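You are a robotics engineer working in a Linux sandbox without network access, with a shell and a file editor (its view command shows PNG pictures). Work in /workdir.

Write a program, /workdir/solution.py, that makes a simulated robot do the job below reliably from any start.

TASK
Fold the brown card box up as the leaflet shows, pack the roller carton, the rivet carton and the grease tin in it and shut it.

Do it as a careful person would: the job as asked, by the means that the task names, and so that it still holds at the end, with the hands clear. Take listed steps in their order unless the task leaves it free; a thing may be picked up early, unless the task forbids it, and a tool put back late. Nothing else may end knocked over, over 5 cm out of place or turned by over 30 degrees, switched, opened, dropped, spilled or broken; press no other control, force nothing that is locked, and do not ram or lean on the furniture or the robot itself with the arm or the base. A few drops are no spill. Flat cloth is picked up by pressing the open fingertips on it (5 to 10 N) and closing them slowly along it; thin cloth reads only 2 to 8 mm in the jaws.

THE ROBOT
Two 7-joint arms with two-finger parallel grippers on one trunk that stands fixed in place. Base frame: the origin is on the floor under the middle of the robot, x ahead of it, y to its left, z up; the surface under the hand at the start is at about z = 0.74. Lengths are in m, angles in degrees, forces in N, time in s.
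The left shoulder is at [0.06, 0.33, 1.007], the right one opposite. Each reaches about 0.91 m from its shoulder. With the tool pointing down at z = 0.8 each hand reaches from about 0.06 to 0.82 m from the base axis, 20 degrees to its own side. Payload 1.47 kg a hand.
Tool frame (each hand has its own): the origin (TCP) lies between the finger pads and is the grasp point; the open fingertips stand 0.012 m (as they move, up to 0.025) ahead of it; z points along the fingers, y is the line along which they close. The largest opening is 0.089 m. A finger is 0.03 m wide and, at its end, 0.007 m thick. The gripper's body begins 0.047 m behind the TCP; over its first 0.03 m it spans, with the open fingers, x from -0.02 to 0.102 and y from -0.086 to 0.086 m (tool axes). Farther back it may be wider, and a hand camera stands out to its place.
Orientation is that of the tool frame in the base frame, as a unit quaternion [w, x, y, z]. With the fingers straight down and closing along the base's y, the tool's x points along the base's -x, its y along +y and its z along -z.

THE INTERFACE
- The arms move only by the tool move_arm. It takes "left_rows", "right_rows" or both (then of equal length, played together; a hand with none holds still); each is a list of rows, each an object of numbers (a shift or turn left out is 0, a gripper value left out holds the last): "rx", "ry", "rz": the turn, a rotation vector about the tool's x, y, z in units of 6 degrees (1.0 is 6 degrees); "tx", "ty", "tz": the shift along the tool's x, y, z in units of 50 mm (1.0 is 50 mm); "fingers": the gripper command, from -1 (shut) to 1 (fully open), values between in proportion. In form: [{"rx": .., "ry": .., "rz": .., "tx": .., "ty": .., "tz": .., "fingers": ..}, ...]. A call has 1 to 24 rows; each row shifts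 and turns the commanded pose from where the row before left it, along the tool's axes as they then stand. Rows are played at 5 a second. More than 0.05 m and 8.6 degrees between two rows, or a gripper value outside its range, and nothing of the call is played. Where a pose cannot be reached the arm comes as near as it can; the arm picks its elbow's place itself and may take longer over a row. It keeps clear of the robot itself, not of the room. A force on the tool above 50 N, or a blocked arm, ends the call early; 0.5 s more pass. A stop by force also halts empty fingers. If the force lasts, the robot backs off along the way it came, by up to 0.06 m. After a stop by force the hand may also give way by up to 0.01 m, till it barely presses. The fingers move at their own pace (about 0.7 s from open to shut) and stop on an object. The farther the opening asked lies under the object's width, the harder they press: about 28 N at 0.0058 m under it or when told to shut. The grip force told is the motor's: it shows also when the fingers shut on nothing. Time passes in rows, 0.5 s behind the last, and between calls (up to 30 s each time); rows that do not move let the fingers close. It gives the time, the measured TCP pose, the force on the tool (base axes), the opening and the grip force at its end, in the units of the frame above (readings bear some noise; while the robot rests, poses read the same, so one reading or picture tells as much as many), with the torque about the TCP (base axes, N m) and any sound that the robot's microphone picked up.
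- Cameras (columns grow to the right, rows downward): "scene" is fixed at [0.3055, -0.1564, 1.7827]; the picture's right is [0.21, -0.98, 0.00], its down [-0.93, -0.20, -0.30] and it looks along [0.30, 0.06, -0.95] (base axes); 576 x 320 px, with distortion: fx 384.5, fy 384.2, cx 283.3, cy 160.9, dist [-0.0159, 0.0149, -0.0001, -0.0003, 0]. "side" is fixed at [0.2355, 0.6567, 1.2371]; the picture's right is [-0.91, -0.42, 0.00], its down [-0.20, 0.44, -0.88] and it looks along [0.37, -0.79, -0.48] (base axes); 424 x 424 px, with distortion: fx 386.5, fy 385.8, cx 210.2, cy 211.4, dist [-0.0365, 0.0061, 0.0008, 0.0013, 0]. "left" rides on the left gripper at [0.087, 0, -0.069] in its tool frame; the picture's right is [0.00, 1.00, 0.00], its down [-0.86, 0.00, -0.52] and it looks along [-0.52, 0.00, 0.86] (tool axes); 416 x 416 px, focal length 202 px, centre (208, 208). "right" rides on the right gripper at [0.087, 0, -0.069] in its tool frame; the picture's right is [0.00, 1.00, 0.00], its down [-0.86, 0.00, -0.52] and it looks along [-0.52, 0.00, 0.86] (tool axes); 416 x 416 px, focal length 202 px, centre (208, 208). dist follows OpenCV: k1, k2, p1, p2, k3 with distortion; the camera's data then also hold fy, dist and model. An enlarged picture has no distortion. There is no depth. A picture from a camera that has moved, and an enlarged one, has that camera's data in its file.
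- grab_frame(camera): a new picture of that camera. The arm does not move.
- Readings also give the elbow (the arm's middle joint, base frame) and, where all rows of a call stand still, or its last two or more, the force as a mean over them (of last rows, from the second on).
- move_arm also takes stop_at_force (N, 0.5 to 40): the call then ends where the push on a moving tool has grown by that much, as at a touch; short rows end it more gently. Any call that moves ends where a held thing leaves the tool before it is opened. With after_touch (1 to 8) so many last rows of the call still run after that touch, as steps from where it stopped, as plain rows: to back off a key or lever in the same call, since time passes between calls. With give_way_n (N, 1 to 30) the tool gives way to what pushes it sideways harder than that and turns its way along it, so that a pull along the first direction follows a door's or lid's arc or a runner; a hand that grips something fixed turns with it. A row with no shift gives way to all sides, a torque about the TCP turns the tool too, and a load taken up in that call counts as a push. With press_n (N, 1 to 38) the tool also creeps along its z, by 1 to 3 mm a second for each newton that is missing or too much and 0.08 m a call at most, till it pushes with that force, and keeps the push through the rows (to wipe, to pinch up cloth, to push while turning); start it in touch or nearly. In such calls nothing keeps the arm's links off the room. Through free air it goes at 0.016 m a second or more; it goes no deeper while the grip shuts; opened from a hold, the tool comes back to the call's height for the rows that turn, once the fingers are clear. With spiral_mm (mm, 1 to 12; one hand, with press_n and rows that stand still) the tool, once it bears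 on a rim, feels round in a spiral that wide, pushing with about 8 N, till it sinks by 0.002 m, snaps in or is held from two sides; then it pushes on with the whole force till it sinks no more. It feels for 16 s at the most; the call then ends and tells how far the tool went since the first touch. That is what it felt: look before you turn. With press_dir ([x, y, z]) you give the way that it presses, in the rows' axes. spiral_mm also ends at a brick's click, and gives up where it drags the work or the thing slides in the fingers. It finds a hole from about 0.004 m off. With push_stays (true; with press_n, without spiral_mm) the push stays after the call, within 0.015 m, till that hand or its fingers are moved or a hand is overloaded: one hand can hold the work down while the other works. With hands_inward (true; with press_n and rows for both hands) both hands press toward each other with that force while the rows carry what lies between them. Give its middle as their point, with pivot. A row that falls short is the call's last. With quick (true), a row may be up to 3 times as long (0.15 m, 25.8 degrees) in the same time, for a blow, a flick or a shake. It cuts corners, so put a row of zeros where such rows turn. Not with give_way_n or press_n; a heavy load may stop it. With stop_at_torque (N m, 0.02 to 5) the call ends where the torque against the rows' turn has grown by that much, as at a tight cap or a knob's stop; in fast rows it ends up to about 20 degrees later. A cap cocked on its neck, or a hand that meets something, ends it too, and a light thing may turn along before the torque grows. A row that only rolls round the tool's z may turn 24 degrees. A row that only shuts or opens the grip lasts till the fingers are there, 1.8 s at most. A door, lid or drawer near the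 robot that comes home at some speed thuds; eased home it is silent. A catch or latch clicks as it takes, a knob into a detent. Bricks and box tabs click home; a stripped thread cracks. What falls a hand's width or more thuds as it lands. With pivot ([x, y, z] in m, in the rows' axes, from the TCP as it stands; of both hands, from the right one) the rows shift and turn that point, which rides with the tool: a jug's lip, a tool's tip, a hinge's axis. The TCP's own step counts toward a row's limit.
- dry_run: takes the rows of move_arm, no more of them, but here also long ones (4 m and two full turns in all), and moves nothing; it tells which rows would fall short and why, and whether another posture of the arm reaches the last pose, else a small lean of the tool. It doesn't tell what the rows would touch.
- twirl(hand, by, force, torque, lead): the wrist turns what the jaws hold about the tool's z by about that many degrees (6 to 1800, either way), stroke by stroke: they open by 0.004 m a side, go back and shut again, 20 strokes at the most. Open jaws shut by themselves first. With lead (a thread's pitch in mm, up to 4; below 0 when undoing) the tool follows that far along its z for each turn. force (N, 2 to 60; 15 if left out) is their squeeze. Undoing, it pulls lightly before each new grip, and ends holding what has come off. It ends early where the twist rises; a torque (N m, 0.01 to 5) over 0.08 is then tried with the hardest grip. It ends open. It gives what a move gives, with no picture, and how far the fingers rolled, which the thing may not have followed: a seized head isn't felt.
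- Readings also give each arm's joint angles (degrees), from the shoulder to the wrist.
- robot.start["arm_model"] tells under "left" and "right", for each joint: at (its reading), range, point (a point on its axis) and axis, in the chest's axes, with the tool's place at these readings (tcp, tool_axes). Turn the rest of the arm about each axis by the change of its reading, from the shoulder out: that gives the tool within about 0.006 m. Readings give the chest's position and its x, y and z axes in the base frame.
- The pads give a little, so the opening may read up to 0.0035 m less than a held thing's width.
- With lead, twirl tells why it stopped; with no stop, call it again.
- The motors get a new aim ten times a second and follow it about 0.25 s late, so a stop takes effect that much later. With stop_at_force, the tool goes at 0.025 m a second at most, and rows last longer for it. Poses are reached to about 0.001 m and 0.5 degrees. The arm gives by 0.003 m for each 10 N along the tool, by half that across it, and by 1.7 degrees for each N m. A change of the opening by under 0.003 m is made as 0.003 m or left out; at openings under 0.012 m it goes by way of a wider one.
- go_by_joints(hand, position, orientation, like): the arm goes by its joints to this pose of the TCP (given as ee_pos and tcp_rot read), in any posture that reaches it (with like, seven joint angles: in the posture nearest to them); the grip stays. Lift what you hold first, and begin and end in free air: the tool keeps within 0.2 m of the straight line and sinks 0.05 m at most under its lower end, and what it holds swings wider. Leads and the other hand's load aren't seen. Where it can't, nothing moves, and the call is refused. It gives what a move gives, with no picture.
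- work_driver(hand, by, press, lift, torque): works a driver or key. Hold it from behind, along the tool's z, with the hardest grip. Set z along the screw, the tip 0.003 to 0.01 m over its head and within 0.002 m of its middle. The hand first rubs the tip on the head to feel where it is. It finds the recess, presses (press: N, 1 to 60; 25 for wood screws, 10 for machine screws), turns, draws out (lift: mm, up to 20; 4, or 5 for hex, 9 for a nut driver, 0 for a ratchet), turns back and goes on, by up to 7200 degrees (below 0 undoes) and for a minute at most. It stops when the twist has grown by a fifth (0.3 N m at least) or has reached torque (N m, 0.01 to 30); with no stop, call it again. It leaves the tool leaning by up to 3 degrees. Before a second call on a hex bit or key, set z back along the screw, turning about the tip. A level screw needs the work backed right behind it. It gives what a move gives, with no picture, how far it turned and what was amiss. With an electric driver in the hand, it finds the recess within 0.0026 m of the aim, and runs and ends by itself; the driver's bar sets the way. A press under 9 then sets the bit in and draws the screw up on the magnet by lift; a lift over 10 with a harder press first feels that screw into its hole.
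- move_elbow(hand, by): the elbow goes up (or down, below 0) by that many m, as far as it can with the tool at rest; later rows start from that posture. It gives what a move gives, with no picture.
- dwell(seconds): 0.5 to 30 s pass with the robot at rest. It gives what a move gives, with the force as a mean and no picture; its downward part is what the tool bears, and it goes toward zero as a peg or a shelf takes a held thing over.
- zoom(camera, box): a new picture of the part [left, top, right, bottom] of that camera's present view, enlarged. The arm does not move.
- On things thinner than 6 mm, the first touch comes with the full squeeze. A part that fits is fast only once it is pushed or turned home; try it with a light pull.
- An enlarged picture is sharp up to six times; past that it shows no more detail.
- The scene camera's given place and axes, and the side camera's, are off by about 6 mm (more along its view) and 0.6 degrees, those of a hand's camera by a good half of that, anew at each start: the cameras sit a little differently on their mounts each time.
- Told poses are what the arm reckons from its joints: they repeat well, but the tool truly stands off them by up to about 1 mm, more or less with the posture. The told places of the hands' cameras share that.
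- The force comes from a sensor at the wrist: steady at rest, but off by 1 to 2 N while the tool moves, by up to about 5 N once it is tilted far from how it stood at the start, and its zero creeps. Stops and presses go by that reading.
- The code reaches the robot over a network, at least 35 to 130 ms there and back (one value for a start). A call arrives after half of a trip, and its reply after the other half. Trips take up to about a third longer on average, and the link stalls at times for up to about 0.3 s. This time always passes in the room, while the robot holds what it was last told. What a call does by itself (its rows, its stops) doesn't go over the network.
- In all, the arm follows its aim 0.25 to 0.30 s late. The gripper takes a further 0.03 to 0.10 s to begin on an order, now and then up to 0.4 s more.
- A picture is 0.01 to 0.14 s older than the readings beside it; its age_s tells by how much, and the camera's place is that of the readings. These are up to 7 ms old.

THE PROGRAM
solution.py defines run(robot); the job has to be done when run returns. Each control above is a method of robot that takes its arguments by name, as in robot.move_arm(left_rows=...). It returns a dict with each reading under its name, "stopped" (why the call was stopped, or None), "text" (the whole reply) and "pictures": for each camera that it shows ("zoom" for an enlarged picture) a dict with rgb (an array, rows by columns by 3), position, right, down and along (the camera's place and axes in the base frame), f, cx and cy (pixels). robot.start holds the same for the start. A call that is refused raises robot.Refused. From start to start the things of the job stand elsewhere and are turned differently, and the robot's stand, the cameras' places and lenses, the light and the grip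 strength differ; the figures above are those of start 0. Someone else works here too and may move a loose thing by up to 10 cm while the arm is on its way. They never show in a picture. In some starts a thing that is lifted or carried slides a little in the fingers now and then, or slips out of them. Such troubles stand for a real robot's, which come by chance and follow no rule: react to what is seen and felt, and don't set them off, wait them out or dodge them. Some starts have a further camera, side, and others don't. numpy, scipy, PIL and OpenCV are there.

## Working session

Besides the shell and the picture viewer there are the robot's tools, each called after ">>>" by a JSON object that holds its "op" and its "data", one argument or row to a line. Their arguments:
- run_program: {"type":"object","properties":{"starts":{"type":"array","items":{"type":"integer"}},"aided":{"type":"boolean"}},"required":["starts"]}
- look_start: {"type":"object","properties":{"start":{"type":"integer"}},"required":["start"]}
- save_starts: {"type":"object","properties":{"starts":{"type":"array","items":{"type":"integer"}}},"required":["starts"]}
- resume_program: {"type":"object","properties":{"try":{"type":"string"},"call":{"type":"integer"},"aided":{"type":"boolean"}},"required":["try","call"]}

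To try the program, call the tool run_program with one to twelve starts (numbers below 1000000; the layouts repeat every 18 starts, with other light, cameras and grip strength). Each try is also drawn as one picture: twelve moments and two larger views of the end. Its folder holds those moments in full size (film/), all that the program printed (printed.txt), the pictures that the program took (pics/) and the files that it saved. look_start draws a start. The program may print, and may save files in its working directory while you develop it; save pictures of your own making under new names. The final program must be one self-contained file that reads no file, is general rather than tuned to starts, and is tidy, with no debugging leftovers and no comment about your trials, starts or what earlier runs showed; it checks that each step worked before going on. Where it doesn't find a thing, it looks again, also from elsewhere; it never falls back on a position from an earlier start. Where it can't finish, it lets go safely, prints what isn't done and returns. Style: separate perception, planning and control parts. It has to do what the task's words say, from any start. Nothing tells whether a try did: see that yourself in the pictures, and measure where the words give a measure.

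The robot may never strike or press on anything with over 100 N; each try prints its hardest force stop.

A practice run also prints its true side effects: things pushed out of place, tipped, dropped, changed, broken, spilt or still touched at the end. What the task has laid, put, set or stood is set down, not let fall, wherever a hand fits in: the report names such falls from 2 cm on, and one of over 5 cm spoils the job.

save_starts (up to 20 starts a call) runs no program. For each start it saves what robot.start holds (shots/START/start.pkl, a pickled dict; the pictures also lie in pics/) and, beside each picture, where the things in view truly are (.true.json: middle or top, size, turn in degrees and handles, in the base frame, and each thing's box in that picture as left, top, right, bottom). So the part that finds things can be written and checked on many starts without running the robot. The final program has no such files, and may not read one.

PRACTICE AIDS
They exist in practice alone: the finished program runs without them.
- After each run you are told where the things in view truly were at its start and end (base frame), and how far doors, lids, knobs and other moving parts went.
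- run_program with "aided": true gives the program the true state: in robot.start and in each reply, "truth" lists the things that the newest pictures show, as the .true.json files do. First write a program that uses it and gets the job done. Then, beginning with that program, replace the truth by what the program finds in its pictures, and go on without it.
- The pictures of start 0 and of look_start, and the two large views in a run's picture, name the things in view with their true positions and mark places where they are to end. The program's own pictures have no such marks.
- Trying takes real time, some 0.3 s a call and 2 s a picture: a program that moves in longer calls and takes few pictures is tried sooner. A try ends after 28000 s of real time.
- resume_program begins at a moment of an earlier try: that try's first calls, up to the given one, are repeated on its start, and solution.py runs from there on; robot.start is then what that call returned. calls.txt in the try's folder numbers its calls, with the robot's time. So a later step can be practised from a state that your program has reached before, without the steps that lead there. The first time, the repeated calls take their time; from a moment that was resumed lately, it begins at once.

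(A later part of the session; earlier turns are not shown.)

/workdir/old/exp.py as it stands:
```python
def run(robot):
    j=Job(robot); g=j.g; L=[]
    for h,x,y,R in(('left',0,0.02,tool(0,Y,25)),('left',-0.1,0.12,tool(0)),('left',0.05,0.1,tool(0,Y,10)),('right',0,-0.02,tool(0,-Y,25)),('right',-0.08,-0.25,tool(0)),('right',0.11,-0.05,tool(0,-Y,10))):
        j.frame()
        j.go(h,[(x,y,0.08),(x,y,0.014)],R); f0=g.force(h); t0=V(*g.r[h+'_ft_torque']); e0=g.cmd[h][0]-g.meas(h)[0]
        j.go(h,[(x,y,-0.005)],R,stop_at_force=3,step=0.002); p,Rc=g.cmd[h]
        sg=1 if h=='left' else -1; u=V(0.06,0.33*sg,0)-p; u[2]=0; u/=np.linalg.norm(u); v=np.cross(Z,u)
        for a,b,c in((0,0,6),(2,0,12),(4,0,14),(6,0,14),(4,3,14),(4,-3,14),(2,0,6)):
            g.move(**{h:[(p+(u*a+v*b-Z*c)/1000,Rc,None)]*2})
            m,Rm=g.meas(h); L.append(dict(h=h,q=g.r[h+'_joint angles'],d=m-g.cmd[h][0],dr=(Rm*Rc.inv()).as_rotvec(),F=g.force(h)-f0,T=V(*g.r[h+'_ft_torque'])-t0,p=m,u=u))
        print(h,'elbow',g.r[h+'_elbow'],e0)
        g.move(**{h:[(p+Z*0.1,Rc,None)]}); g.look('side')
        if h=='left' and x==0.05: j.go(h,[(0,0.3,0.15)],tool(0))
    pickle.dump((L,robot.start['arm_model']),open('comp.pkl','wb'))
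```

```bash
cd /workdir && sed -n 1,360p src/5_skills.py
```

```text
# ---------------------------------------------------------------------------------------------------------------------
# Control: looking, touching and moving things about
# ---------------------------------------------------------------------------------------------------------------------

class Worker:
    """The two hands, and what is known of the table, the box and the items. Points are in the box's frame."""

    def __init__(self, robot):
        self.robot, self.arms = robot, Arms(robot)
        self.mounts = {hand: np.zeros(8) for hand in HANDS}
        self.box, self.table, self.items, self.fallen = Box(550, 0, 0), None, {}, {}

    def look(self, hand):
        reply = self.robot.grab_frame(camera=hand)
        dev_look(self, hand, reply)  #dev
        return View(hand, reply['pictures'][hand], self.mounts[hand])

    def look_from(self, x, ys, z, camera=None, opening=OPEN):
        """A picture with each hand, from places in the world. With no camera side given, they face each other."""
        world, tips = Frame(0, 0), {hand: vec(x, y, z) for hand, y in zip(HANDS, ys)}
        for hand in sorted(HANDS, key=lambda hand: SIGN[hand] * (self.arms.tip(hand) - tips[OTHER[hand]])[1]):
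            R = eased(hand, world, tips[hand], aslant(hand, 0) if camera is None else tool(camera))
            self.arms.travel(hand, *pose_in(world, tips[hand], R, opening))
        self.arms.wait(0.5)
        return [self.look(hand) for hand in HANDS]

    def look_at_box(self, height=220, opening=0):
        return self.look_from(self.box.x, self.box.y + vec(130, -250), height, None, opening)

    def look_around(self, x, ys):
        return self.look_from(x - 30, ys, 260, -X) + self.look_from(x - 10, ys, 240, X)

    def look_closely(self, hand, place):
        """Pictures of a place from all round."""
        self.stand_aside(OTHER[hand], place.y - 100 * SIGN[hand])
        views = []
        for camera, x, y in ((-X, -15, 100), (-X, -15, -100), (X, 0, -100), (X, -60, 0), (X, 0, 100)):
            over = self.table.gate(Frame(place.x + x, max(place.y + y, self.table.right)))
            self.arms.travel(hand, *pose_in(over, 160 * Z, eased(hand, over, 160 * Z, tool(camera))))
            self.arms.wait(0.5)
            views.append(self.look(hand))
            PICS.setdefault('close', []).append((hand, PICS[hand]))  #dev
        dev_dump('close', pics=PICS.pop('close'), mounts=self.mounts, box=self.box.values(), place=(place.x, place.y), items={k: (f.x, f.y, f.yaw, f.z) for k, f in self.items.items()})  #dev
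        return views

    def search_table(self):
        """Looks for the items from both ends of the table."""
        views = self.look_around(self.table.front + 170, (self.table.left - 170, self.table.right + 170))
        self.note_items(views, 560)

    def survey(self):
        """Finds the flat blank, the table and the items, and from the blank how the cameras sit on the hands."""
        views = [View(hand, self.robot.start['pictures'][hand], self.mounts[hand]) for hand in HANDS]
        for _ in range(4):
            self.box = search_box(views[-2:], self.box, 300, 45)
            views += self.look_around(self.box.x, self.box.y + vec(150, -250)) + self.look_at_box()
            self.box = fit_box(views, search_box(views[-2:], self.box, 140, 30), {'x': 50, 'y': 50, 'yaw': 20}, True)[0]
            dev_print('survey', dev_err(self.box), [v.verdict(self.box) for v in views], views[-2].mount, views[-1].mount)  #dev
            if shows(views, self.box) and not any(refutes(view, self.box) for view in views):
                break
            views = views[-2:]
        else:
            raise Trouble('the flat blank is not to be seen')
        for view in views[-2:]:
            self.mounts[view.hand] = view.mount
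            self.arms.calibrate(view.hand, vec(*view.mount[6:], 0))
        self.table = Table(views, self.box)
        self.note_items(views[2:], 560)
        dev_print('table', self.table.front, self.table.right, self.table.left, self.table.back(self.box.y))  #dev

    def note_items(self, views, reach):
        """Looks for each item where it was last seen, then within reach of there."""
        for name, item in ITEMS.items():
            last = self.items.get(name)
            found = last and find_item(views, item, self.under(name), 12, known=True)
            found = found or find_item(views, item, (last or self.box).origin * (1, 1, 0), reach if last else 560)
            if found and name not in self.fallen:
                self.items[name] = found

    def update(self, box):
        """Notes the box's new state; what is packed goes with it."""
        for name, frame in self.items.items():
            if packed(self.box, name, frame):
                x, y, _ = box.world(self.box.local(frame.origin))
                self.items[name] = Frame(x, y, frame.yaw + box.yaw - self.box.yaw, frame.z)
        self.box = box

    def under(self, name):
        """The point below the item's middle on which it rests."""
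        frame = self.items[name]
        return vec(frame.x, frame.y, max(frame.z, 3 * packed(self.box, name, frame)))

    def watch(self, guesses=(), creases=(), **lookout):
        """Takes both hands away and sees how the box and the items lie."""
        self.withdraw()
        views = self.look_at_box(**lookout)
        self.update(track_box(views, [*guesses, self.box], creases))
        dev_watch(self, views, guesses, creases)  #dev
        if not shows(views, self.box):
            views += self.look_from(self.box.x - 40, self.box.y + vec(170, -210), 280, None, 0)
            self.update(track_box(views[2:], [self.box, *guesses], creases))
            dev_watch(self, views[2:], guesses, creases)  #dev
        self.note_items(views, 130)

    def glance(self, hand):
        """Makes sure that the box has not been moved while the hand was on its way."""
        view = self.look(hand)
        dev_dump('glance', pic=PICS[hand], hand=hand, mount=self.mounts[hand], box=self.box.values(), z=self.at(hand)[2])  #dev
        if refutes(view, self.box):
            found = fit_box([view], search_box([view], self.box, 140, 30), {'x': 20, 'y': 20, 'yaw': 6})[0]
            dev_print('   glance', view.verdict(self.box), view.verdict(found), dev_err(found))  #dev
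            if found.distance(self.box) > 10 and shows([view], found):
                self.update(found)
                raise Trouble('the box has been moved')

    def at(self, hand):
        return self.box.local(self.arms.tip(hand))

    def felt(self, hand):
        return self.arms.force(hand) @ self.box.axes

    def go(self, hand, tips, R, **options):
        return self.arms.move({hand: [pose_in(self.box, tip, R) for tip in tips]}, **options)

    def rise(self, hand, height=110):
        """Goes straight up, after easing off whatever the hand leans on."""
        p, (aim, R) = self.arms.pose(hand)[0], self.arms.aim[hand]
        if np.linalg.norm(aim - p) > 3:
            self.arms.move({hand: [(p + Z, R, None)]}, step=8)
        if self.at(hand)[2] < height - 2:
            self.arms.shift(hand, (height - self.at(hand)[2]) * Z)

    def withdraw(self):
        for hand in sorted(HANDS, key=lambda hand: self.arms.force(hand)[2]):
            self.rise(hand, 120)
            beyond = self.arms.tip(hand)[0] - self.table.open_to if self.table else 0
            if beyond > 10:
                self.arms.shift(hand, -beyond * X)

    def stand_aside(self, hand, *ys):
        """Keeps an idle hand well away from where the other one is going to be."""
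        y = SIGN[hand] * (max(SIGN[hand] * np.array(ys)) + 210)
        if SIGN[hand] * (y - self.arms.tip(hand)[1]) > 10:
            self.arms.shift(hand, (y - self.arms.tip(hand)[1]) * Y)

    def hover(self, hand, x, y, R, height=110):
        self.rise(hand, height)
        self.arms.travel(hand, *pose_in(self.box, (x, y, height), R))
        self.arms.tare(hand)

    def descend(self, hand, pose, above=30):
        """Goes straight down to the pose, the last stretch by feel."""
        p, R, width = pose
        self.arms.move({hand: [(p + above * Z, R, width)]}, step=25)
        if self.arms.move({hand: [pose]}, step=5, stop_at_force=6):
            raise Trouble('something is in the way')

    def touch_down(self, hand, x, y, R, z, beyond=8):
        """Lowers the shut fingers on a face at height z. Tells whether they met it."""
        self.glance(hand)
        self.descend(hand, pose_in(self.box, (x, y, z + 7 - lowest(R)), R), 22)
        touched = self.go(hand, [(x, y, z - beyond - lowest(R))], R, stop_at_force=2.5, step=2)
        self.glance(hand)
        dev_print('   touch', hand, touched, 'z %.1f' % (self.at(hand)[2] + lowest(R)), 'want', z)  #dev
        return touched

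    def bear(self, hand, force):
        """Leans on what the fingers touch till that pushes back with the force."""
        self.arms.shift(hand, -self.arms.give(hand, self.box.axes @ force), step=5)

    def hold(self, hand, x, y, lean, down, against=0 * X, top=3):
        """Pins the card to the table, ready for a push from the side."""
        R = aslant(hand, lean)
        self.hover(hand, x, y, R)
        if not self.touch_down(hand, x, y, R, top):
            raise Trouble('the holding hand felt nothing')
        force = against + down * Z
        self.bear(hand, force)
        missing = 1 - self.felt(hand)[2] / down
        if abs(missing) > 0.12:
            self.bear(hand, force * np.clip(missing, -0.4, 0.4))
        dev_log(self, 'hold', hand)  #dev

    def floor_spot(self):
        """Where a finger can press on the box's floor: on that itself or, once it is filled, on the item nearest."""
        tops = [self.box.local(frame.origin) + (3 + ITEMS[name].height) * Z
                for name, frame in self.items.items() if packed(self.box, name, frame)]
        spot = vec(0, 75 if self.box.folds['front wall'] < 10 else 20, 3)
        nearest = min(tops, key=lambda top: np.linalg.norm(top - spot), default=spot)
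        return nearest if np.linalg.norm((nearest - spot)[:2]) < 60 else spot

    def drag(self, goal):
        """Slides the box toward the goal under a finger of each hand. The card lags, so the fingers go a bit farther."""
        spots = {'left': self.floor_spot(), 'right': vec(0, -278, 3)}
        farthest = max(np.linalg.norm(goal.world(spot) - self.box.world(spot)) for spot in spots.values())
        expected = self.box.towards(goal, min(1, 110 / farthest))
        end = self.box.towards(expected, 1.25)
        turns = {hand: eased(hand, self.box, spots[hand] + 110 * Z, aslant(hand, 10)) for hand in HANDS}
        for hand in HANDS:
            self.hover(hand, *spots[hand][:2], turns[hand])
        for hand in HANDS:
            if not self.touch_down(hand, *spots[hand][:2], turns[hand], spots[hand][2]):
                raise Trouble('the fingers felt no card')
            spots[hand] = self.at(hand) - self.arms.give(hand, 9 * Z) @ self.box.axes
        self.arms.move({hand: [pose_in(frame, spots[hand], turns[hand]) for frame in (self.box, end)]
                        for hand in HANDS}, step=5)
        dev_log(self, 'dragged', *HANDS)  #dev
        self.arms.move({hand: [(self.arms.pose(hand)[0] + rise * Z, self.arms.aim[hand][1], None) for rise in (3, 115)]
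                        for hand in HANDS})
        self.update(self.box.moved_to(expected))

    def take(self, name, grip):
        """Looks at the item from above and grips it."""
        hand, item, last = grip.hand, ITEMS[name], self.items[name]
        self.arms.travel(hand, *grip.pose(self.table.gate(grip.frame), 100)[:2], grip.opening)
        self.arms.move({hand: [grip.pose(grip.frame, 100)]}, step=25)
        self.arms.tare(hand)
        view = self.look(hand)
        seen = find_item([view], item, self.under(name), 130, known=True) or fills_place(view, item, last) and last
        if not seen:
            del self.items[name]
            raise Trouble(f'the {name} is not where it was')
        turn = 0 if item.round else wrap(seen.yaw - last.yaw, 180)
        self.items[name] = seen
        if seen.distance(grip.frame) > 10 or abs(turn) > 10:
            raise Trouble(f'the {name} has been moved')
        grip.frame, floor = Frame(seen.x, seen.y, grip.frame.yaw + turn), self.under(name)[2]
        self.descend(hand, grip.pose(grip.frame, floor), 28)
        self.arms.grip(hand, grip.span + 5, 0, 0, 0)
        dev_log(self, 'grip', hand)  #dev
        if abs(self.arms.width(hand) - grip.span) > 4:
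            self.arms.grip(hand, grip.opening)
            raise Trouble(f'the grip on the {name} missed')
        del self.items[name]

    def bring(self, grip, start, frame, floor, via=()):
        """Takes what is held over the box's walls and lowers it till it stands. Tells whether that is on the floor."""
        arms, hand = self.arms, grip.hand
        way = [grip.pose(place, 68) for place in (start, *map(self.table.gate, (start, *via, frame)), frame)]
        arms.move({hand: way}, step=15, carrying=True)
        if not arms.move({hand: [grip.pose(frame, floor + 22)]}, step=5, carrying=True, stop_at_force=5):
            arms.move({hand: [grip.pose(frame, floor - 3)]}, step=2, carrying=True, stop_at_force=2.5)
        dev_log(self, 'down', hand)  #dev
        return arms.pose(hand)[0][2] < grip.pose(frame, floor + 13)[0][2]

    def carry(self, name, grip, target, floor, via=()):
        """Carries the item to the target; if something is in the way there, it goes back."""
        hand, start, turn = grip.hand, self.under(name)[2], self.items[name].yaw - grip.frame.yaw
        self.stand_aside(OTHER[hand], grip.frame.y, target.y)
        try:
            self.take(name, grip)
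            arrived = self.bring(grip, grip.frame, target, floor, via)
            if not arrived:
                self.bring(grip, target, grip.frame, start)
            place = target if arrived else grip.frame
            self.items[name] = Frame(place.x, place.y, place.yaw + turn)
            if not arrived:
                raise Trouble(f'something lies where the {name} should go')
        finally:
            if name not in self.items:
                self.fallen[name] = Frame(*self.arms.tip(hand)[:2])
            self.release(hand, grip.span)

    def release(self, hand, span):
        """Opens the fingers, but only once what they hold rests on something."""
        if abs(self.arms.width(hand) - span) < 5:
            if self.at(hand)[2] > 25:
                self.arms.shift(hand, (4 - self.at(hand)[2]) * Z, step=4, stop_at_force=3)
            self.arms.grip(hand, span + 8)

    def topple(self, hand, path):
        """Sets a fingertip on the first point of a path, given in the world, and draws it along, pressing lightly."""
        start = self.box.local(path[0])
        R = eased(hand, self.box, start, tool(X))
        self.hover(hand, *start[:2], R, start[2] + 70)
        if self.touch_down(hand, *start[:2], R, start[2] + 4, 14):
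            touch = self.at(hand) - Z
            self.go(hand, [touch + self.box.local(point) - start for point in path], R, step=4, stop_at_force=15)
            dev_log(self, 'stroked', hand)  #dev

    def retrieve(self, name):
        """Finds an item that got away, and tips it over if it does not lie flat."""
        item = ITEMS[name]
        for _ in range(4):
            hand, others = nearer_hand(self.fallen[name]), [(ITEMS[other], at) for other, at in self.items.items()]
            views = self.look_closely(hand, self.fallen[name])
            pose = find_fallen(views, item, self.fallen[name], self.table, self.box, others)
            if pose is None:
                break
            axes, middle = pose
            dev_fallen(self, name, axes, middle)  #dev
            self.fallen[name] = frame = Frame(*middle[:2], heading(axes[:, 0]), max(0, middle[2] - item.height / 2))
            if axes[2, 2] > cosd(25):
                self.items[name] = find_item(views, item, frame.origin, 12) or frame
                break
            self.topple(hand, plan_topple(name, axes, middle, self.table, self.box, self.items))
            self.watch()
        del self.fallen[name]

    def set_aside(self, name, goal, needs):
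        known = self.table, self.box, self.items
        grip, slack = plan_grip(name, *known, lengthwise=True)
        dev_print('aside', name, grip.hand, vec(grip.frame.yaw, grip.span, slack))  #dev
        self.carry(name, grip, plan_aside(name, grip, *known, goal, needs), 0)

    def make_room(self, coming):
        """Moves the box, and any item in its way, till the first of the coming needs is met."""
        for _ in range(8):
            for name in list(self.fallen):
                self.retrieve(name)
            if len(self.items) < len(ITEMS):
                self.search_table()
            goal, in_the_way = plan_place(self.table, self.box, self.items, coming)
            dev_print('place', coming[0].slack(self.table, self.box).round(), goal and vec(goal.x, goal.y), goal and [round(float(n.slack(self.table, goal))) for n in coming], in_the_way)  #dev
            if in_the_way:
                self.set_aside(in_the_way[0], goal, coming[0])
            elif goal and (goal.distance(self.box) > 4 or abs(self.box.yaw) > 2):
                self.drag(goal)
            else:
                return
            self.watch()
        raise Trouble('the box will not slide to where it can be worked on')


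# ---------------------------------------------------------------------------------------------------------------------
# Control: the steps of the job
# ---------------------------------------------------------------------------------------------------------------------

ATTEMPTS = 6


class Step:
    """One step: what it needs, how it is done, and the folds that it should leave."""

    name, needs, result, lookout = '', None, {}, {}

    def done(self, worker):
        raise NotImplementedError

    def do(self, worker):
        raise NotImplementedError


class Bend(Step):
    """One finger lifts a flat panel by friction on its edge and bends it far over, as the crease springs back by 2/5.

    The other hand pins the card beside the crease.
    """

    hand, stages = 'right', (0, 20, 38, 50)

    def __init__(self, panel, hinge, length, push, bend, rest, least):
        self.name, self.panel, self.out = f'fold the {panel}', panel, PANELS[panel].out
        self.hinge, self.length, self.push = vec(*hinge, 0), length, push
        self.edge, self.radius = self.hinge + length * self.out, length
        self.bend, self.result, self.least = bend, {panel: rest}, least

    def turn(self, angle):
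```

```bash
cd /workdir && sed -n 361,700p src/5_skills.py
```

```text
        """The finger's orientation while the panel stands at the angle."""
        return aslant('right', np.interp(angle, [60, 110], [10, 22])) if self.out[0] else tool(X)

    def done(self, worker):
        return worker.box.folds[self.panel] >= self.least

    def do(self, worker):
        angle = worker.box.folds[self.panel]
        if angle < 16:
            self.lift(worker, max(angle, 0))
            angle = 28
        else:
            worker.hover(self.hand, *self.behind(angle - 8, 8)[:2], self.turn(angle - 8))
            self.pin(worker)
        self.sweep(worker, angle - 8, self.bend + 5 * (angle > 0.8 * self.least))

    def pin(self, worker):
        x, y, lean = self.pinned
        worker.hold(OTHER[self.hand], x, y, lean, 28, -8 * self.out)

    def lift(self, worker, first):
        arms, hand, out, axes = worker.arms, self.hand, self.out, worker.box.axes
        R = leant(self.turn(0), -out, 3)
        x, y, _ = self.edge + 14 * out
        worker.hover(hand, x, y, R)
        on_top = worker.touch_down(hand, x, y, R, 0, 4)
        self.pin(worker)
        if on_top:
            worker.bear(hand, 5 * Z + 2 * out)
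        else:
            arms.shift(hand, 2 * Z)
        arms.shift(hand, -7 * axes @ out, step=3)
        arms.press(hand, [arms.aim[hand] + (None,)] * 4, -axes @ out, self.push)
        dev_log(worker, ' pre', hand, OTHER[hand])  #dev
        for begin, end in zip(self.stages, self.stages[1:]):
            p, aim = arms.aim[hand]
            angles = np.linspace(begin, end, min(24, int(np.radians(end - begin) * self.radius / 1.2) + 1) + 1)[1:]
            arc = [(p + self.radius * axes @ (spoke(out, angle) - spoke(out, begin)), aim, None) for angle in angles]
            arms.press(hand, arc, -axes @ spoke(out, 1.1 * begin), self.push)
            dev_log(worker, ' lift%d' % end, hand, OTHER[hand])  #dev
            if worker.felt(hand) @ spoke(out, end) < 0.3 * self.push:
                raise Trouble('the finger slipped off the edge')
        arms.shift(hand, axes @ (0.7 * self.radius * out + 12 * Z), step=8)
        arms.wait(0.5)
        arms.sync(hand)

    def behind(self, angle, clear=0):
        depth = np.interp(angle, [90, 135], [25, 14])
        return behind(self.hinge + Panel.HALF * Z, self.out, angle, self.length, self.turn(angle), depth, clear)

    def sweep(self, worker, first, last):
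        def pose(angle, clear=0, up=0):
            return pose_in(worker.box, self.behind(angle, clear) + up * Z, self.turn(angle))

        arms, hand = worker.arms, self.hand
        arms.move({hand: [pose(first, 8, 30), pose(first, 8)]}, step=20)
        arms.move({hand: [pose(angle) for angle in np.linspace(first + 8, last, int((last - first) / 7) + 1)]}, step=8)
        dev_log(worker, 'swept', hand)  #dev
        for _ in range(3):
            arms.wait(2)
            arms.shift(hand, 0.9 * np.clip(pose(last)[0] - arms.pose(hand)[0], -6, 6))
        arms.wait(6)
        dev_log(worker, ' held', hand)  #dev
        end = 0.4 * last
        arms.move({hand: [pose(angle) for angle in np.linspace(last, end, 7)[1:]] + [pose(end, 8), pose(end, 8, 70)]},
                  step=20)


class Side(Bend):
    def __init__(self, side, sx):
        super().__init__(f'{side} side', (86.6 * sx, -25), 53, 14, 153, 91, 86)
        self.result |= {f'{side} front ear': -22, f'{side} back ear': -22}
        self.pinned = -12 * sx, -19, 25
        self.needs = Needs([(-12 * sx, 95)], [(139 * sx, -72), (50 * sx, -126)], block((90 * sx, 180 * sx), (-55, 5)),
                           [(210, -25)] if sx > 0 else [], None if sx > 0 else self.edge[:2].tolist())


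class Wing(Bend):
    def __init__(self, side, sx):
        super().__init__(f'{side} wing', (82 * sx, -250), 44.5, 15, 163, 96, 90.5)
        self.pinned = -15 * sx, -244, 25
        self.needs = Needs([(-15 * sx, -130)], [(127 * sx, -297), (50 * sx, -351)],
                           block((90 * sx, 165 * sx), (-280, -220)),
                           [(196, -250)] if sx > 0 else [], None if sx > 0 else self.edge[:2].tolist())


class Flap(Bend):
    def __init__(self):
        super().__init__('flap', (0, -317.5), 45, 15, 130, 76, 68)
        self.pinned = 0, -200, 18
        self.needs = Needs([(0, -116)], [(0, -362), (0, -300)], block((-25, 25), (-395, -320)), [(0, -390)])


class WallTop(Bend):
    """The upper crease of the front wall is broken while that lies flat; a light push makes it give first."""

    hand, stages = 'left', (0, 15, 30, 42, 58)

    def __init__(self):
        super().__init__('wall top', (0, 144.6), 56, 9, 160, 90, 78)
        self.edge, self.radius, self.pinned = vec(46, 204.5, 0), 62, (14, -40, 25)
        self.needs = Needs([(46, 205), (0, 110)], [(14, -154)], block((-25, 70), (150, 236)), [(46, 232)])


class Ears(Step):
    """A finger turns both ears at one end far into the box, while the other hand pins its floor."""

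    def __init__(self, end, hand):
        self.name, self.hand, self.sy = f'fold the {end} ears', hand, SIGN[hand]
        self.result = {f'{side} {end} ear': 89 for side in ('far', 'near')}
        wrists = {hand: [(x, y * self.sy) for x in (125, -125) for y in (60, 190)], OTHER[hand]: [(0, -146 * self.sy)]}
        self.needs = Needs(**wrists, room=block((-155, 155), (30 * self.sy, 160 * self.sy)), spots=[(224, 130 * self.sy)])

    def done(self, worker):
        return all(worker.box.folds[ear] > 65 for ear in self.result)

    def do(self, worker):
        worker.hold(OTHER[self.hand], 0, -45 * self.sy, 22, 14)
        for ear, sx in zip(self.result, (1, -1)):
            if worker.box.folds[ear] < 75:
                self.turn_in(worker, sx, min(worker.box.folds[ear], -22) - 10)
        if self.hand == 'right':
            for sx in (-1, 1):
                self.square(worker, sx)

    def turn_in(self, worker, sx, first, last=153):
        hand, sy, R = self.hand, self.sy, tool(X, self.sy * Y, 13)
        shape = R.apply(FINGERTIPS)

        def tip(angle, clear=0, up=0):
            along, outside = vec(-sx * sind(angle), sy * cosd(angle), 0), vec(sx * cosd(angle), sy * sind(angle), 0)
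            contact = vec(86.6 * sx, 88.3 * sy, 7 + up - lowest(R)) + 44 * along + (Panel.HALF + clear) * outside
            return contact - shape[np.argmin(shape @ outside)] * [1, 1, 0]

        worker.hover(hand, *tip(first, 9)[:2], R, 85)
        worker.descend(hand, pose_in(worker.box, tip(first, 9), R), 50)
        worker.go(hand, [tip(angle) for angle in np.linspace(first, last, 21)], R, step=15)
        dev_log(worker, 'ear', hand)  #dev
        worker.arms.wait(6)
        worker.go(hand, [tip(angle) for angle in np.linspace(last, 80, 7)[1:]] + [tip(80, 6), tip(80, 6, 75)], R, step=20)
        dev_log(worker, 'rest')  #dev

    def square(self, worker, sx):
        """Pushes a side upright again, which the ears have drawn outward."""
        R = tool(Y)
        worker.hover(self.hand, 120 * sx, -50, R, 85)
        worker.go(self.hand, [(120 * sx, -50, 35)], R, step=20)
        worker.go(self.hand, [(99.8 * sx, -50, 35)], R, step=6)
        worker.go(self.hand, [(112 * sx, -50, 35), (112 * sx, -50, 85)], R, step=15)
        dev_log(worker, 'squared')  #dev


class Crease(Step):
    """A hand pinches the upright panel at the end of a flat wall and swings the wall up, which breaks its crease."""

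    def swing(self, worker, hand, pose, peak, rest):
        arms = worker.arms
        arms.travel(hand, *pose(0, 40, 75))
        arms.tare(hand)
        worker.glance(hand)
        self.pin(worker)
        if arms.move({hand: [pose(0, 40, 35), pose(0, 40)]}, step=5, stop_at_force=6):
            raise Trouble('the fingers met the card')
        try:
            arms.move({hand: [pose(0, width) for width in (30, 20, 10, 0, 0, 0)]})
            dev_log(worker, 'grip', hand)  #dev
            if not 1.5 < arms.width(hand) < 7:
                raise Trouble('the fingers did not get the card')
            arms.move({hand: [pose(angle, 0) for angle in np.linspace(0, peak, 13)[1:]]}, step=self.pace)
            dev_log(worker, 'swung', hand)  #dev
            arms.wait(4)
            arms.move({hand: [pose(angle, 0) for angle in np.linspace(peak, rest, 5)[1:]]}, step=1.5 * self.pace)
            arms.move({hand: [pose(rest, width) for width in (15, 30, 40, 40)]})
        finally:
            arms.grip(hand, 40)
        arms.move({hand: [pose(rest, 40, 55)]}, step=20)


class FrontCrease(Crease):
    name, result, pace = 'crease the front wall', {'front wall': 24, 'wall top': 81}, 4
    needs = Needs([(0, 125), (0, -20)], [(14, -200)], block((-90, 90), (90, 175)))

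    def done(self, worker):
        return worker.box.folds['front wall'] > 14

    def pin(self, worker):
        worker.hold('right', 14, -40, 25, 20)

    def do(self, worker):
        def pose(angle, width, back=0):
            R = tool(X, -Y, 4 + 0.55 * angle)
            return pose_in(worker.box, vec(0, 91.7, 1.5) + 53.5 * spoke(Y, angle) + R.apply(-Z) * (28 + back), R, width)

        self.swing(worker, 'left', pose, 48, 27)


class FrontWall(Step):
    """One finger raises the front wall, the other rolls the inner wall over the ears, and a pinch latches its tabs."""

    name, result = 'roll the front wall', {'front wall': 90, 'wall top': 84, 'inner wall': 96}
    needs = Needs([(0, 240), (0, 75)], [(14, -154)], block((-90, 90), (90, 185)))
    latched = False

    def done(self, worker):
        return self.latched and worker.box.folds['front wall'] > 80

    def do(self, worker):
        arms, hand, R = worker.arms, 'left', tool(X, Y, 28)

        def pushing(angle, clear=0, up=0):
            finger = np.minimum(FINGERTIPS, [99, 0, 99])
            tip = behind(vec(0, 91.7, 1.5), Y, angle, 56, R, 15, clear, finger)
            return pose_in(worker.box, tip + up * Z, R, OPEN, -OPEN / 2)

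        def jaws(lean, width, z):
            return pose_in(worker.box, (0, 93.9, z), tool(X, Y, lean), width, -width / 2)

        first = min(worker.box.folds['front wall'], 70) - 6
        arms.travel(hand, *pushing(first, 10, 95))
        arms.tare(hand)
        worker.glance(hand)
        worker.hold('right', 14, -40, 25, 24)
        worker.descend(hand, pushing(first, 10), 50)
        arms.move({hand: [pushing(angle) for angle in np.linspace(first + 7, 88.5, 8)]}, step=6)
        dev_log(worker, 'wall', hand)  #dev
        try:
            arms.move({hand: [jaws(28, width, 42) for width in (80, 70, 60, 52, 46, 42, 42)]}, step=5)
            arms.move({hand: [jaws(20, 42, 39), jaws(12, 42, 35), jaws(5, 41, 28), jaws(0, 38, 22)]}, step=5)
            dev_log(worker, 'upright', hand)  #dev
            arms.move({hand: [jaws(0, 34, 18), jaws(0, 30, 18), jaws(0, 30, 6)]}, step=5)
            dev_log(worker, 'low', hand)  #dev
            for attempt in range(12):
                if attempt % 3 == 2:
                    arms.move({hand: [jaws(0, 30, 6)] * 2})
                arms.move({hand: [jaws(0, max(9, arms.width(hand) - 9), 6)[:2] + (0,)] * 5})
                dev_log(worker, 'pinch %.1f' % arms.reading['left_gripper_force'], hand)  #dev
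                self.latched = arms.width(hand) < 11
                if self.latched:
                    break
                arms.wait(4)
        finally:
            arms.grip(hand, max(30, arms.width(hand)))


class Pack(Step):
    """The box is first put where it can be shut, so that it need not be moved with the items in it."""

    lookout, laid, tries = {'opening': OPEN}, False, 0
    needs = Needs([(-40, 133), (0, 210), (0, 0)], [(0, -465), (0, 0)], block((-120, 120), (-120, 120)),
                  [(-100, 90), (-100, -90)])

    def __init__(self, item):
        self.name, self.item = f'pack the {item}', item

    def done(self, worker):
        return self.laid and self.item in worker.items and packed(worker.box, self.item, worker.items[self.item])

    def do(self, worker):
        if self.item not in worker.items:
            raise Trouble('it is not to be seen')
        known = worker.table, worker.box, worker.items
        grip, slack = plan_grip(self.item, *known)
        dev_print('grip', self.item, grip.hand, vec(grip.frame.yaw, grip.span, slack))  #dev
        inside, self.tries = packed(worker.box, self.item, worker.items[self.item]), self.tries + 1
        if slack < 0 < plan_grip(self.item, *known, lengthwise=True)[1]:
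            worker.set_aside(self.item, worker.box, self.needs)
        elif inside and (slack < 0 or self.tries == ATTEMPTS):
            self.laid = True
        else:
            via = [] if inside else [plan_entry(worker.box, grip.frame)]
            worker.carry(self.item, grip, plan_berth(self.item, grip, *known), 3, via)
            self.laid = True


def pin_packed(worker):
    x, y, top = worker.floor_spot()
    worker.hold('left', x, y, 22, 9, top=top)


class BackCrease(Crease):
    name, result, pace = 'crease the back wall', {'back wall': 10}, 10
    needs = Needs([(-36, 133)], [(0, -374), (0, -50)], block((-85, 85), (-360, -90)), [(-88, 90), (-88, -90)])

    def done(self, worker):
        return worker.box.folds['back wall'] > 5

    def pin(self, worker):
        pin_packed(worker)

    def do(self, worker):
        def pose(angle, width, back=0):
            R = tool(X, Y, 0.85 * angle - 12)
            return pose_in(worker.box, vec(0, -91.7, 1.5) + 225.8 * spoke(-Y, angle) + R.apply(-Z) * (18 + back), R, width)

        self.swing(worker, 'right', pose, 55, 16)


class Shut(Step):
    """The right finger swings the lid over; the left one backs the box, then tucks the flap in behind the front wall."""

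    name, result, lookout = 'shut the lid', {'back wall': 88, 'lid': 92, 'flap': 88}, {'height': 290}
    needs = Needs([(-36, 133), (0, 205)], [(0, -459), (0, -50)], block((-45, 45), (-385, 135)), [(-88, 90), (-88, -90)])

    def done(self, worker):
        return worker.box.folds['back wall'] > 82 and worker.box.folds['back wall'] + worker.box.folds['lid'] > 176

    def do(self, worker):
        arms, box, R = worker.arms, worker.box, aslant('left', 22)

        def swing(*angles, **options):
            arms.move({'right': [lid_pose(box, angle) for angle in angles]}, **options)
            dev_log(worker, 'lid%d' % angles[-1], *HANDS)  #dev

        def guide(*points, **options):
            corner = R.apply(FINGERTIPS)[:, 1].min()
            worker.go('left', [(0, y - corner, z - lowest(R)) for y, z in points], R, **options)

        _, y, z = box.corners('lid')[1]
        first = max(7, np.degrees(np.arctan2(z, -91.7 - y)) - 6)
        p, under, _ = lid_pose(box, first, 28)
        arms.travel('right', p + max(140 - p[2], 40) * Z, under, 0)
        arms.tare('right')
        worker.glance('right')
        pin_packed(worker)
        arms.move({'right': [lid_pose(box, first, 28), lid_pose(box, first)]}, step=20)
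        swing(*np.linspace(first, 112, 13)[1:], step=12)
        arms.wait(4)
        worker.rise('left', 76)
        guide((104, 70), (104, 35), (94, 35), step=12)
        swing(120, 128, 136, 144, 152, 159, step=8)
        guide((101, 35), (101, 60), (77, 60), step=6)
        swing(163, 166, 169, step=4)
        guide((110, 62), (170, 110), step=12)
        swing(173, 177, 179, 181, 183, step=3, stop_at_force=6)
        arms.wait(12)
        arms.shift('right', 60 * Z, step=5)
```

```bash
cd /workdir && ls runs | tail -30; cat lg.sh; cat dev.py | head -120
```

```text
050_start20
050_start21
050_start22
050_start24
050_start41
051_start25
051_start26
051_start27
051_start28
051_start30
051_start38
052_start32
052_start33
052_start34
052_start35
052_start37
052_start59
053_start36
053_start47
054_start200
054_start201
054_start202
054_start203
054_start204
054_start205
055_start201
056_start201
057_start201
058_start201
059_start201
# lg.sh RUN [from-time] [pattern]
grep -v "item 0" runs/$1/log.txt | sed -E 's/ (ns9[01]|fs9[01]|nfe(88|89|90|91)|ffe(88|89|90|91)|nbe(88|89|90|91)|fbe(88|89|90|91))//g; s/ w0\.0//g; s/\.0 / /g; s/  +/ /g; s/; the commanded pose.*//' | awk -v t=${2:-0} '($1+0)>=t{f=1} f' | grep -E "${3:-.}" | cut -c1-170
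import pickle as _pickle
np.set_printoptions(precision=1, suppress=True, linewidth=200)
TRUTH = {}
NAMES = {'right side': 'near side', 'left side': 'far side', 'right front ear': 'near front ear', 'left front ear': 'far front ear', 'right back ear': 'near back ear', 'left back ear': 'far back ear', 'lid flap': 'flap', 'right lid wing': 'near wing', 'left lid wing': 'far wing'}
SHORT = {'near side': 'ns', 'far side': 'fs', 'near front ear': 'nfe', 'far front ear': 'ffe', 'near back ear': 'nbe', 'far back ear': 'fbe', 'front wall': 'fw', 'wall top': 'wt', 'inner wall': 'iw', 'back wall': 'bw', 'lid': 'lid', 'flap': 'flap', 'near wing': 'nw', 'far wing': 'fwg'}
def dev_truth(r):
    t = r.get('truth')
    if t is None: return
    if isinstance(t, dict): t = t.get('things', [])
    seen = []
    for x in t:
        k = x['name'].replace('brown card box ', ''); k = NAMES.get(k, k); TRUTH[k] = x; seen.append(k)
    TRUTH['seen'] = seen
def dev_note(a):
    r = a.reading; dev_truth(r)
    with open('joints.txt', 'a') as f: print('%6.1f' % r['time_s'], *['%s %s p%s' % (h[0], np.array(r[h + '_joint angles']).round(), (np.array(r[h + '_ee_pos']) * 1000).round()) for h in ('left', 'right')], r['right_elbow'], file=f)
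    extra = [l for l in r['text'].split('\n') if not l.startswith(('time_s', 'left_', 'right_', 'chest')) and not any(k in l for k in ('joints allow', 'as much as was asked', 'stops so far', 'hardest press'))]
    if extra: dev_print('   >>', r['time_s'], r['stopped'], ' | '.join(extra)[:200])
def dev_print(*a):
    with open('log.txt', 'a') as f: print(*a, file=f)
def dev_box():
    b = TRUTH.get('brown card box')
    if b: return Box(b['centre'][0] * 1000, b['centre'][1] * 1000, wrap(b['yaw'] + 180), {k: TRUTH[k]['now'] for k in SHORT if k in TRUTH})
def dev_text(b, only=SHORT):
    if b is None: return ''
    return '%.1f %.1f y%.1f ' % (*b.origin[:2], b.yaw) + ' '.join('%s%.0f' % (SHORT[k], b.folds[k]) for k in SHORT if k in only and abs(b.folds[k]) > 1.5)
def dev_log(j, tag, *hands):
    dev_print('%5.1f' % j.arms.reading['time_s'], tag, *['%s %s F%s w%.1f' % (h[0], j.box.local(j.arms.tip(h)), j.arms.force(h) @ j.box.axes, j.arms.width(h)) for h in hands], 'T', dev_text(dev_box(), TRUTH.get('seen', [])))
def dev_travel(a, hand, joints):
    d = np.array(a.reading[hand + '_joint angles']) - joints
    if abs(d).max() > 12: dev_print('   travel', hand, joints.round(), 'got', np.array(a.reading[hand + '_joint angles']).round())
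DUMPS = [0]; PICS = {}; RESUME = None; STOP_AFTER = None
def dev_dump(tag, **data):
    DUMPS[0] += 1
    with open('d%03d_%s.pkl' % (DUMPS[0], tag), 'wb') as f: _pickle.dump(dict(data, truth=dict(TRUTH)), f)
def dev_robot(robot):
    dev_truth(robot.start)
    if RESUME is None:
        PICS['start'] = {k: robot.start[k] for k in ('arm_model', 'chest axes', 'chest position')}
        return robot
    PICS['start'] = RESUME['start']
    return type('R', (), {'start': RESUME['start']})
def dev_look(w, hand, reply):
    dev_truth(reply); PICS[hand] = reply['pictures'][hand]
def dev_err(box):
    t = dev_box()
    if t is None: return dev_text(box)
    return 'E %.1f %.1f y%.1f ' % (box.x - t.x, box.y - t.y, wrap(box.yaw - t.yaw)) + ' '.join('%s%+.0f' % (SHORT[k], box.folds[k] - t.folds[k]) for k in SHORT if abs(box.folds[k] - t.folds[k]) > 2)
def dev_watch(w, views, guesses, creases):
    dev_dump('watch', pics={h: PICS[h] for h in HANDS}, mounts=w.mounts, box=w.box.values(), guesses=[g.values() for g in guesses], creases=list(creases))
    dev_print('%5.1f WATCH %d' % (w.arms.reading['time_s'], DUMPS[0]), dev_text(w.box), sum(v.verdict(w.box) for v in views), dev_err(w.box) if TRUTH else '')
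def dev_step(w, step):
    if STOP_AFTER == step.name: raise Trouble('dev stop')
    state = dict(start=PICS['start'], mounts=w.mounts, box=w.box.values(), table=w.table.__dict__, items={k: (f.x, f.y, f.yaw, f.z) for k, f in w.items.items()}, fallen={k: (f.x, f.y) for k, f in w.fallen.items()}, step=step.name, time=w.arms.reading['time_s'])
    with open('state_%04d.pkl' % w.arms.reading['time_s'], 'wb') as f: _pickle.dump(state, f)
    dev_print('%5.1f ==== %s' % (w.arms.reading['time_s'], step.name))
def dev_resume(w, steps):
    if RESUME is None: return False
    w.mounts = RESUME['mounts']; w.box = Box(0, 0, 0).having(RESUME['box']); w.table = Table.__new__(Table); w.table.__dict__.update(RESUME['table'])
    w.items = {k: Frame(*v) for k, v in RESUME['items'].items()}
    w.fallen = {k: Frame(*v) for k, v in RESUME.get('fallen', {}).items()}
    for h in HANDS: w.arms.calibrate(h, vec(*w.mounts[h][6:], 0))
    while steps[0].name != RESUME['step']: steps.pop(0)
    return True
def dev_fallen(w, name, axes, middle):
    t = TRUTH.get(name)
    dev_print('%5.1f FALLEN' % w.arms.reading['time_s'], DUMPS[0], name, w.box.local(middle), 'tilt %.0f' % np.degrees(np.arccos(axes[2, 2])), *(('true', w.box.local(in_mm(t['centre'])), t['tilt'], 'yaw err %.0f' % wrap(heading(axes[:, 0]) - t['yaw'], 180)) if t else ()))
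```

```bash
cd /workdir && sh lg.sh 054_start201 520 | head -90; echo ------; sh lg.sh 059_start201 | head -40; cat exp.py | cut -c1-200 | tail -30
```

```text
527.2 wall l [ 0.1 55.9 64.8] F[0.2 3.1 0.9] w88.8 T 
532.3 upright l [ 1. 73.6 26.7] F[-0.4 0.8 4.6] w38.4 T 
 >> 533.8 stopped in row 5 (left hand): the held thing left the tool
534.9 low l [ 2.3 78.1 10.1] F[-0.2 -1.1 3.2] w28.8 T 
536.5 pinch 23.5 l [ 1.7 83.2 9.2] F[-1.3 -0.6 6.7] w24.4 T 
542.8 pinch 22.5 l [ 2.1 85.8 9.4] F[-1.2 -1.8 7.3] w22 T 
550 pinch 27.3 l [ 0.6 84.3 6.9] F[0.2 0.7 0.2] w9.2 T 
 >> 551.2 None heard: click, click
561.5 WATCH 39 552.7 26 y-4.2 ns89 fw89 wt84 iw96 [324. 2.] 
561.5 ==== fold the far wing
place 16 None None []
 glance [109. 22.] [40. 79.] 522.2 55.3 y11.2 ns89 fw89 wt84 iw96
 touch right True z 0.2 want 0
 glance [41. 13.] [23. 30.] 600.6 -17.3 y-17.3 ns89 fw89 wt84 iw96
 touch left True z 4.2 want 3
582.2 hold l [ -15.5 -244.8 8.8] F[-9.4 1.7 27.7] T 
585.9 pre r [ 132.2 -249.8 2.7] F[13.9 1.6 0.1] l [ -15.4 -244.9 8.8] F[-9.8 2. 28.1] T 
589.1 lift20 r [ 128.9 -250.5 18. ] F[13.6 1.2 -0.7] l [ -15.6 -245. 8.8] F[-10. 1.7 28. ] T 
592.1 lift38 r [ 118.4 -250.4 32.7] F[12.8 0. 5.3] l [ -15.6 -245. 8.8] F[-9.8 1.5 27.8] T 
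594.4 lift50 r [ 109.7 -250.6 39.9] F[11.1 -0.6 8.8] l [ -15.6 -245. 8.8] F[-10.1 1.7 27.9] T 
604.5 swept r [ 60.8 -250.4 19.2] F[ 2.3 -0.9 4.2] T 
621.4 held r [ 59.6 -250.2 15.6] F[ 3. -1.5 3.1] T 
632.5 WATCH 44 554.3 25.5 y-4.4 ns89 fw89 wt84 iw96 fwg106 [315. 3.] 
632.5 ==== fold the near wing
place 17 None None []
 touch right False z -3.9 want 0
 glance [52. 24.] [54. 21.] 556.8 25.7 y-4.6 ns89 fw89 wt84 iw96 fwg106
 glance [25. 25.] [37. 13.] 571.5 24.4 y-6.5 ns89 fw89 wt84 iw96 fwg106
 touch left True z 4.1 want 3
653.4 hold l [ 14.9 -243.8 8.9] F[ 2.6 4. 27.2] T 
656.9 pre r [-131.8 -250.5 -2.6] F[-13.9 -0.1 0.4] l [ 15.6 -244.1 8.9] F[ 4.1 2.9 26. ] T 
660.2 lift20 r [-129.5 -251.1 10.5] F[-14.4 0.2 -1.6] l [ 16.6 -244.2 8.8] F[ 6.2 1.5 25.2] T 
663.2 lift38 r [-120.5 -251.3 26.9] F[-14.2 -2.2 3.8] l [ 17.6 -244.1 9. ] F[ 7.8 0.8 24.7] T 
665.4 lift50 r [-110.7 -251.1 36.2] F[-11.2 -1.6 6.9] l [ 17.6 -244.1 9. ] F[ 7.7 0.9 24.6] T 
674.8 swept r [ -61.9 -248.7 17.9] F[-5.2 1.3 3.6] T 
691.7 held r [ -58.8 -249.9 17.3] F[-1.8 1. 2.9] T 
704 WATCH 49 553.4 25.5 y-3.9 ns89 fw89 wt84 iw96 nw95 fwg106 [288. 9.] 
704 ==== fold the flap
place 18 None None []
 touch right True z -0.3 want 0
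 glance [62. 21.] [63. 22.] 555.4 25.6 y-4.2 ns89 fw89 wt84 iw96 nw95 fwg106
 glance [29. 28.] [27. 25.] 555.3 27.4 y-3.9 ns89 fw89 wt84 iw96 nw95 fwg106
 touch left True z 4 want 3
725.3 hold l [ 1.1 -199.8 6.8] F[-2.4 8.8 27.6] T 
728.8 pre r [ -1.9 -367.8 -0. ] F[ -0.6 -12.9 6.3] l [ 1.1 -199.9 6.8] F[-2.2 8.4 28. ] T 
732.2 lift20 r [ -2. -365.3 12.8] F[ 1.5 -14.3 0.9] l [ 1.1 -199.9 6.8] F[-2.4 9. 27.9] T 
735.2 lift38 r [ -2.1 -357.4 27.4] F[ -1. -13.3 6.4] l [ 1.1 -199.8 6.8] F[-2.2 8.7 27.5] T 
737.5 lift50 r [ -2. -348.7 35.9] F[ -2.9 -10.8 9.6] l [ 1.2 -199.8 6.8] F[-2. 8.7 27.3] T 
746.6 swept r [ 1. -307. 25.3] F[-0.4 -2.5 0.5] T 
763.5 held r [ -0.6 -306.1 25.6] F[-0.6 -1.4 0.9] T 
776 WATCH 54 553.6 24 y-3.9 ns88 fw88 wt84 iw96 flap79 nw95 fwg106 [270. 7.] 
776 ==== pack the roller carton
place -21 [590.3 33.8] [22, 22, 22, 34, 34] []
 touch left True z 3.3 want 3.0
 glance [19. 15.] [19. 23.] 552.7 21.5 y-3.4 ns88 fw88 wt84 iw96 flap79 nw95 fwg106
 touch right True z 3.2 want 3.0
799.2 dragged l [40.7 35.3 5.3] F[-3.3 -0.7 10.2] r [ 65.9 -263.4 5. ] F[-4.7 -1.7 10.7] T 
805 WATCH 59 591 33.2 y0.2 fw88 wt84 iw96 flap78 nw96 fwg98 [272. 3.] 
place 22 None None []
grip roller carton left [72. 50. 87.3]
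816.6 grip l [ -1.3 340.2 3.8] F[0.3 0.2 0. ] w50 T 
829.6 down l [ -1.3 -46. 13.9] F[0.4 0.5 0. ] w50 T 
839 WATCH 60 591.2 33.2 y0.2 ns89 fw88 wt84 iw96 flap78 nw96 fwg98 [333. 0.] 
839 ==== pack the rivet carton
place 23 None None []
grip rivet carton left [-10. 40. 20.5]
852.9 grip l [169.6 234.9 7.1] F[ 0.4 -0. 0.3] w40 T 
 >> 856.1 stopped in row 13 (left hand): the held thing left the tool
TROUBLE it slipped out of the fingers
863.5 WATCH 61 590.9 33.2 y0.3 fw88 wt84 iw96 flap78 nw96 fwg98 [381. 2.] 
863.5 ==== pack the rivet carton
place 22 None None []
grip rivet carton left [-8. 40. 32.3]
877.1 grip l [111.9 195.7 3.5] F[-0. -0.1 0.4] w40 T 
887.3 down l [-35.2 31.3 12.5] F[-0.3 0.1 0.4] w40 T 
895.3 WATCH 62 591.2 33.2 y0.2 fw88 wt85 iw96 flap78 nw96 fwg98 [381. 2.] 
895.3 ==== pack the grease tin
place 23 None None []
grip grease tin right [ 0. 50. 16.]
910.2 grip r [ 5.9 -423.3 3.8] F[-0.1 0.1 0. ] w49.2 T 
925 down r [41.8 29.4 6.6] F[0. 0.1 0.4] w49.2 T 
933.5 WATCH 63 590.9 33.2 y0.3 fw88 wt85 iw96 flap78 nw96 fwg98 [350. 1.] 
933.5 ==== crease the back wall
place 34 None None []
 touch left True z 20.7 want 20.0
951.1 hold l [-35.4 32.9 25.4] F[-1.6 0.1 9.1] T 
957.5 grip r [ 0.8 -321. 20.5] F[-0.1 1.6 2.9] w2.8 T 
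963 swung r [ -0.6 -210.8 201.4] F[-1.2 1.4 -1. ] w2.8 T 
983.3 WATCH 67 591 33.3 y0.1 fw89 wt85 iw96 bw16 flap78 nw96 fwg99 [250. 0.] 
983.3 ==== shut the lid
------
984.6 ==== shut the lid
place 34 None None []
 touch left True z 21 want 20.0
996.1 hold l [-36.4 32.1 25.6] F[-1.6 -0.1 9.3] T 590 33 y0 ns89 fs89 fw90 wt86 iw93 bw16 flap76 nw95 fwg98
1006.3 lid112 l [-36.3 32.2 25.6] F[-1.5 -0.2 9.4] r [ -0.4 -53.2 184. ] F[-0.2 -0.6 0. ] T 590 33 y0 ns89 fs89 fw90 wt86 iw93 bw90 lid22 flap76 nw95 fwg98
TROUBLE abort at lid112
1012.5 WATCH 4 591.5 32.6 y0.3 ns89 fs89 fw88 wt85 iw96 bw30 lid5 flap43 nw97 fwg99 [313. 0.] E 1.5 -0.4 y0.3 nfe+91 ffe+91 iw+3 flap-33
1012.5 ==== shut the lid
place 35 None None []
 touch left True z 20.9 want 20.0
1026.3 hold l [-35.3 32.9 25.6] F[-0.8 -0.1 9.2] T 590 33 y0 ns89 fs89 fw90 wt86 iw93 bw29 lid6 flap76 nw95 fwg98
1036.4 lid112 l [-35.2 32.9 25.7] F[-0.6 -0.4 8.9] r [ 0.2 -53.3 183.2] F[-0.5 -0.2 0.2] T 590 33 y0 ns89 fs89 fw90 wt86 iw93 bw90 lid21 flap76 nw95 fwg98
1050.2 lid159 l [ -0.3 107.2 39.5] F[-0.2 0.1 0.4] r [-0.5 0.3 93.6] F[-0.4 -0.2 0.3] T 590 33 y0 ns89 fs89 fw90 wt86 iw93 bw90 lid68 flap76 nw95 fwg98
TROUBLE abort at lid159
1057.1 WATCH 8 591.6 32.1 y0.3 ns89 fs89 fw89 wt85 iw96 bw45 lid30 flap25 nw97 fwg98 [247. 4.] E 1.6 -0.9 y0.3 nfe+91 ffe+91 iw+3 flap-51
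1057.1 ==== shut the lid
place 35 None None []
 touch left True z 20.8 want 20.0
1069.9 hold l [-36.1 32.9 25.5] F[-0.8 -0.3 8.9] T 590 33 y0 ns89 fs89 fw90 wt86 iw93 bw44 lid30 flap76 nw95 fwg98
1076.5 lid112 l [-36. 32.9 25.5] F[-0.6 -0.4 8.5] r [ 0.3 -53.4 183.4] F[ 0.1 -0.5 -0.2] T 591 33 y0 ns89 fs89 fw90 wt86 iw93 bw72 lid45 flap76 nw95 fwg98
1090 lid159 l [ -0.1 106.9 40.2] F[ 0.4 0.3 -0.3] r [ 0.6 -0.8 93.8] F[ 0.4 -0.2 0.7] T 591 32 y0 ns89 fs89 fw90 wt86 iw93 bw90 lid68 flap76 nw95 fwg98
1096.4 lid169 l [ 0.1 90.1 65.7] F[ 0.1 2. -0.2] r [ 0.5 29.8 82.1] F[ 0.1 -2. 2.5] T 591 32 y0 ns89 fs89 fw90 wt86 iw93 bw90 lid78 flap107 nw95 fwg98
TROUBLE abort at lid169
1103.7 WATCH 12 592 31.5 y0.2 ns89 fs89 fw89 wt85 iw96 bw47 lid41 flap80 nw96 fwg98 [214. 2.] E 1 -0.5 y0.2 nfe+91 ffe+91 iw+3 flap+2
1103.7 ==== shut the lid
place 35 None None []
 touch left True z 20.8 want 20.0
1118 hold l [-35.7 33.3 25.5] F[-0.9 0.3 9. ] T 591 32 y0 ns89 fs89 fw90 wt86 iw93 bw45 lid41 flap78 nw95 fwg98
1122.8 lid112 l [-35.7 33.3 25.5] F[-0.7 -0.2 8.7] r [ -0.2 -52.3 183.6] F[0. 0. 0.2] T 591 32 y0 ns89 fs89 fw90 wt86 iw93 bw65 lid54 flap78 nw95 fwg98
1136.3 lid159 l [ 0.3 106.5 39. ] F[ 0.1 0.1 -0.2] r [ 0.1 1.9 94.2] F[0.2 0.3 0.7] T 596 30 y2 fs89 fw90 wt87 iw92 bw86 lid73 flap77 nw93 fwg96
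1142 lid169 l [ 0.6 90.1 64. ] F[-0.1 1.7 -0.9] r [ 0.2 31.3 80.7] F[-0.4 -1.2 2. ] T 596 31 y2 fs89 fw90 wt87 iw92 bw87 lid81 flap98 nw93 fwg96
1146.8 lid183 l [ 1. 182.6 114.5] F[ 0. 0. -0.2] r [ 0.5 33.8 65.7] F[0.3 0.1 0.9] T 596 31 y2 fs89 fw90 wt87 iw92 bw87 lid89 flap90 nw93 fwg96
1167.2 WATCH 16 597.5 30.5 y2.2 fw89 wt85 iw96 bw87 lid92 flap88 nw96 fwg98 [230. 0.] E 1.5 -0.5 y0.2 nfe+91 ffe+91 wt-3 iw+4 lid+3 nw+3 fwg+3
import base64, zlib
RESUME = _pickle.loads(zlib.decompress(base64.b64decode('eJztmGtYE1cax0FBAe8urddYTNGlVqmX6tNm1UkBHRVrBQQRuZiECRMJSZxMuJSlpVovaIoujrtWN2pRUR9XqlXxhs48YqpdqhWl4qVQN9bWa7Vad9Wu604y/8GAWu2zu0/3g/OB37zn/57
ABORT = ['lid112', 'lid159', 'lid169']
_log = dev_log
def dev_log(j, tag, *hands):
    _log(j, tag, *hands)
    if ABORT and tag == ABORT[0]:
        ABORT.pop(0); raise Trouble('abort at ' + tag)
```

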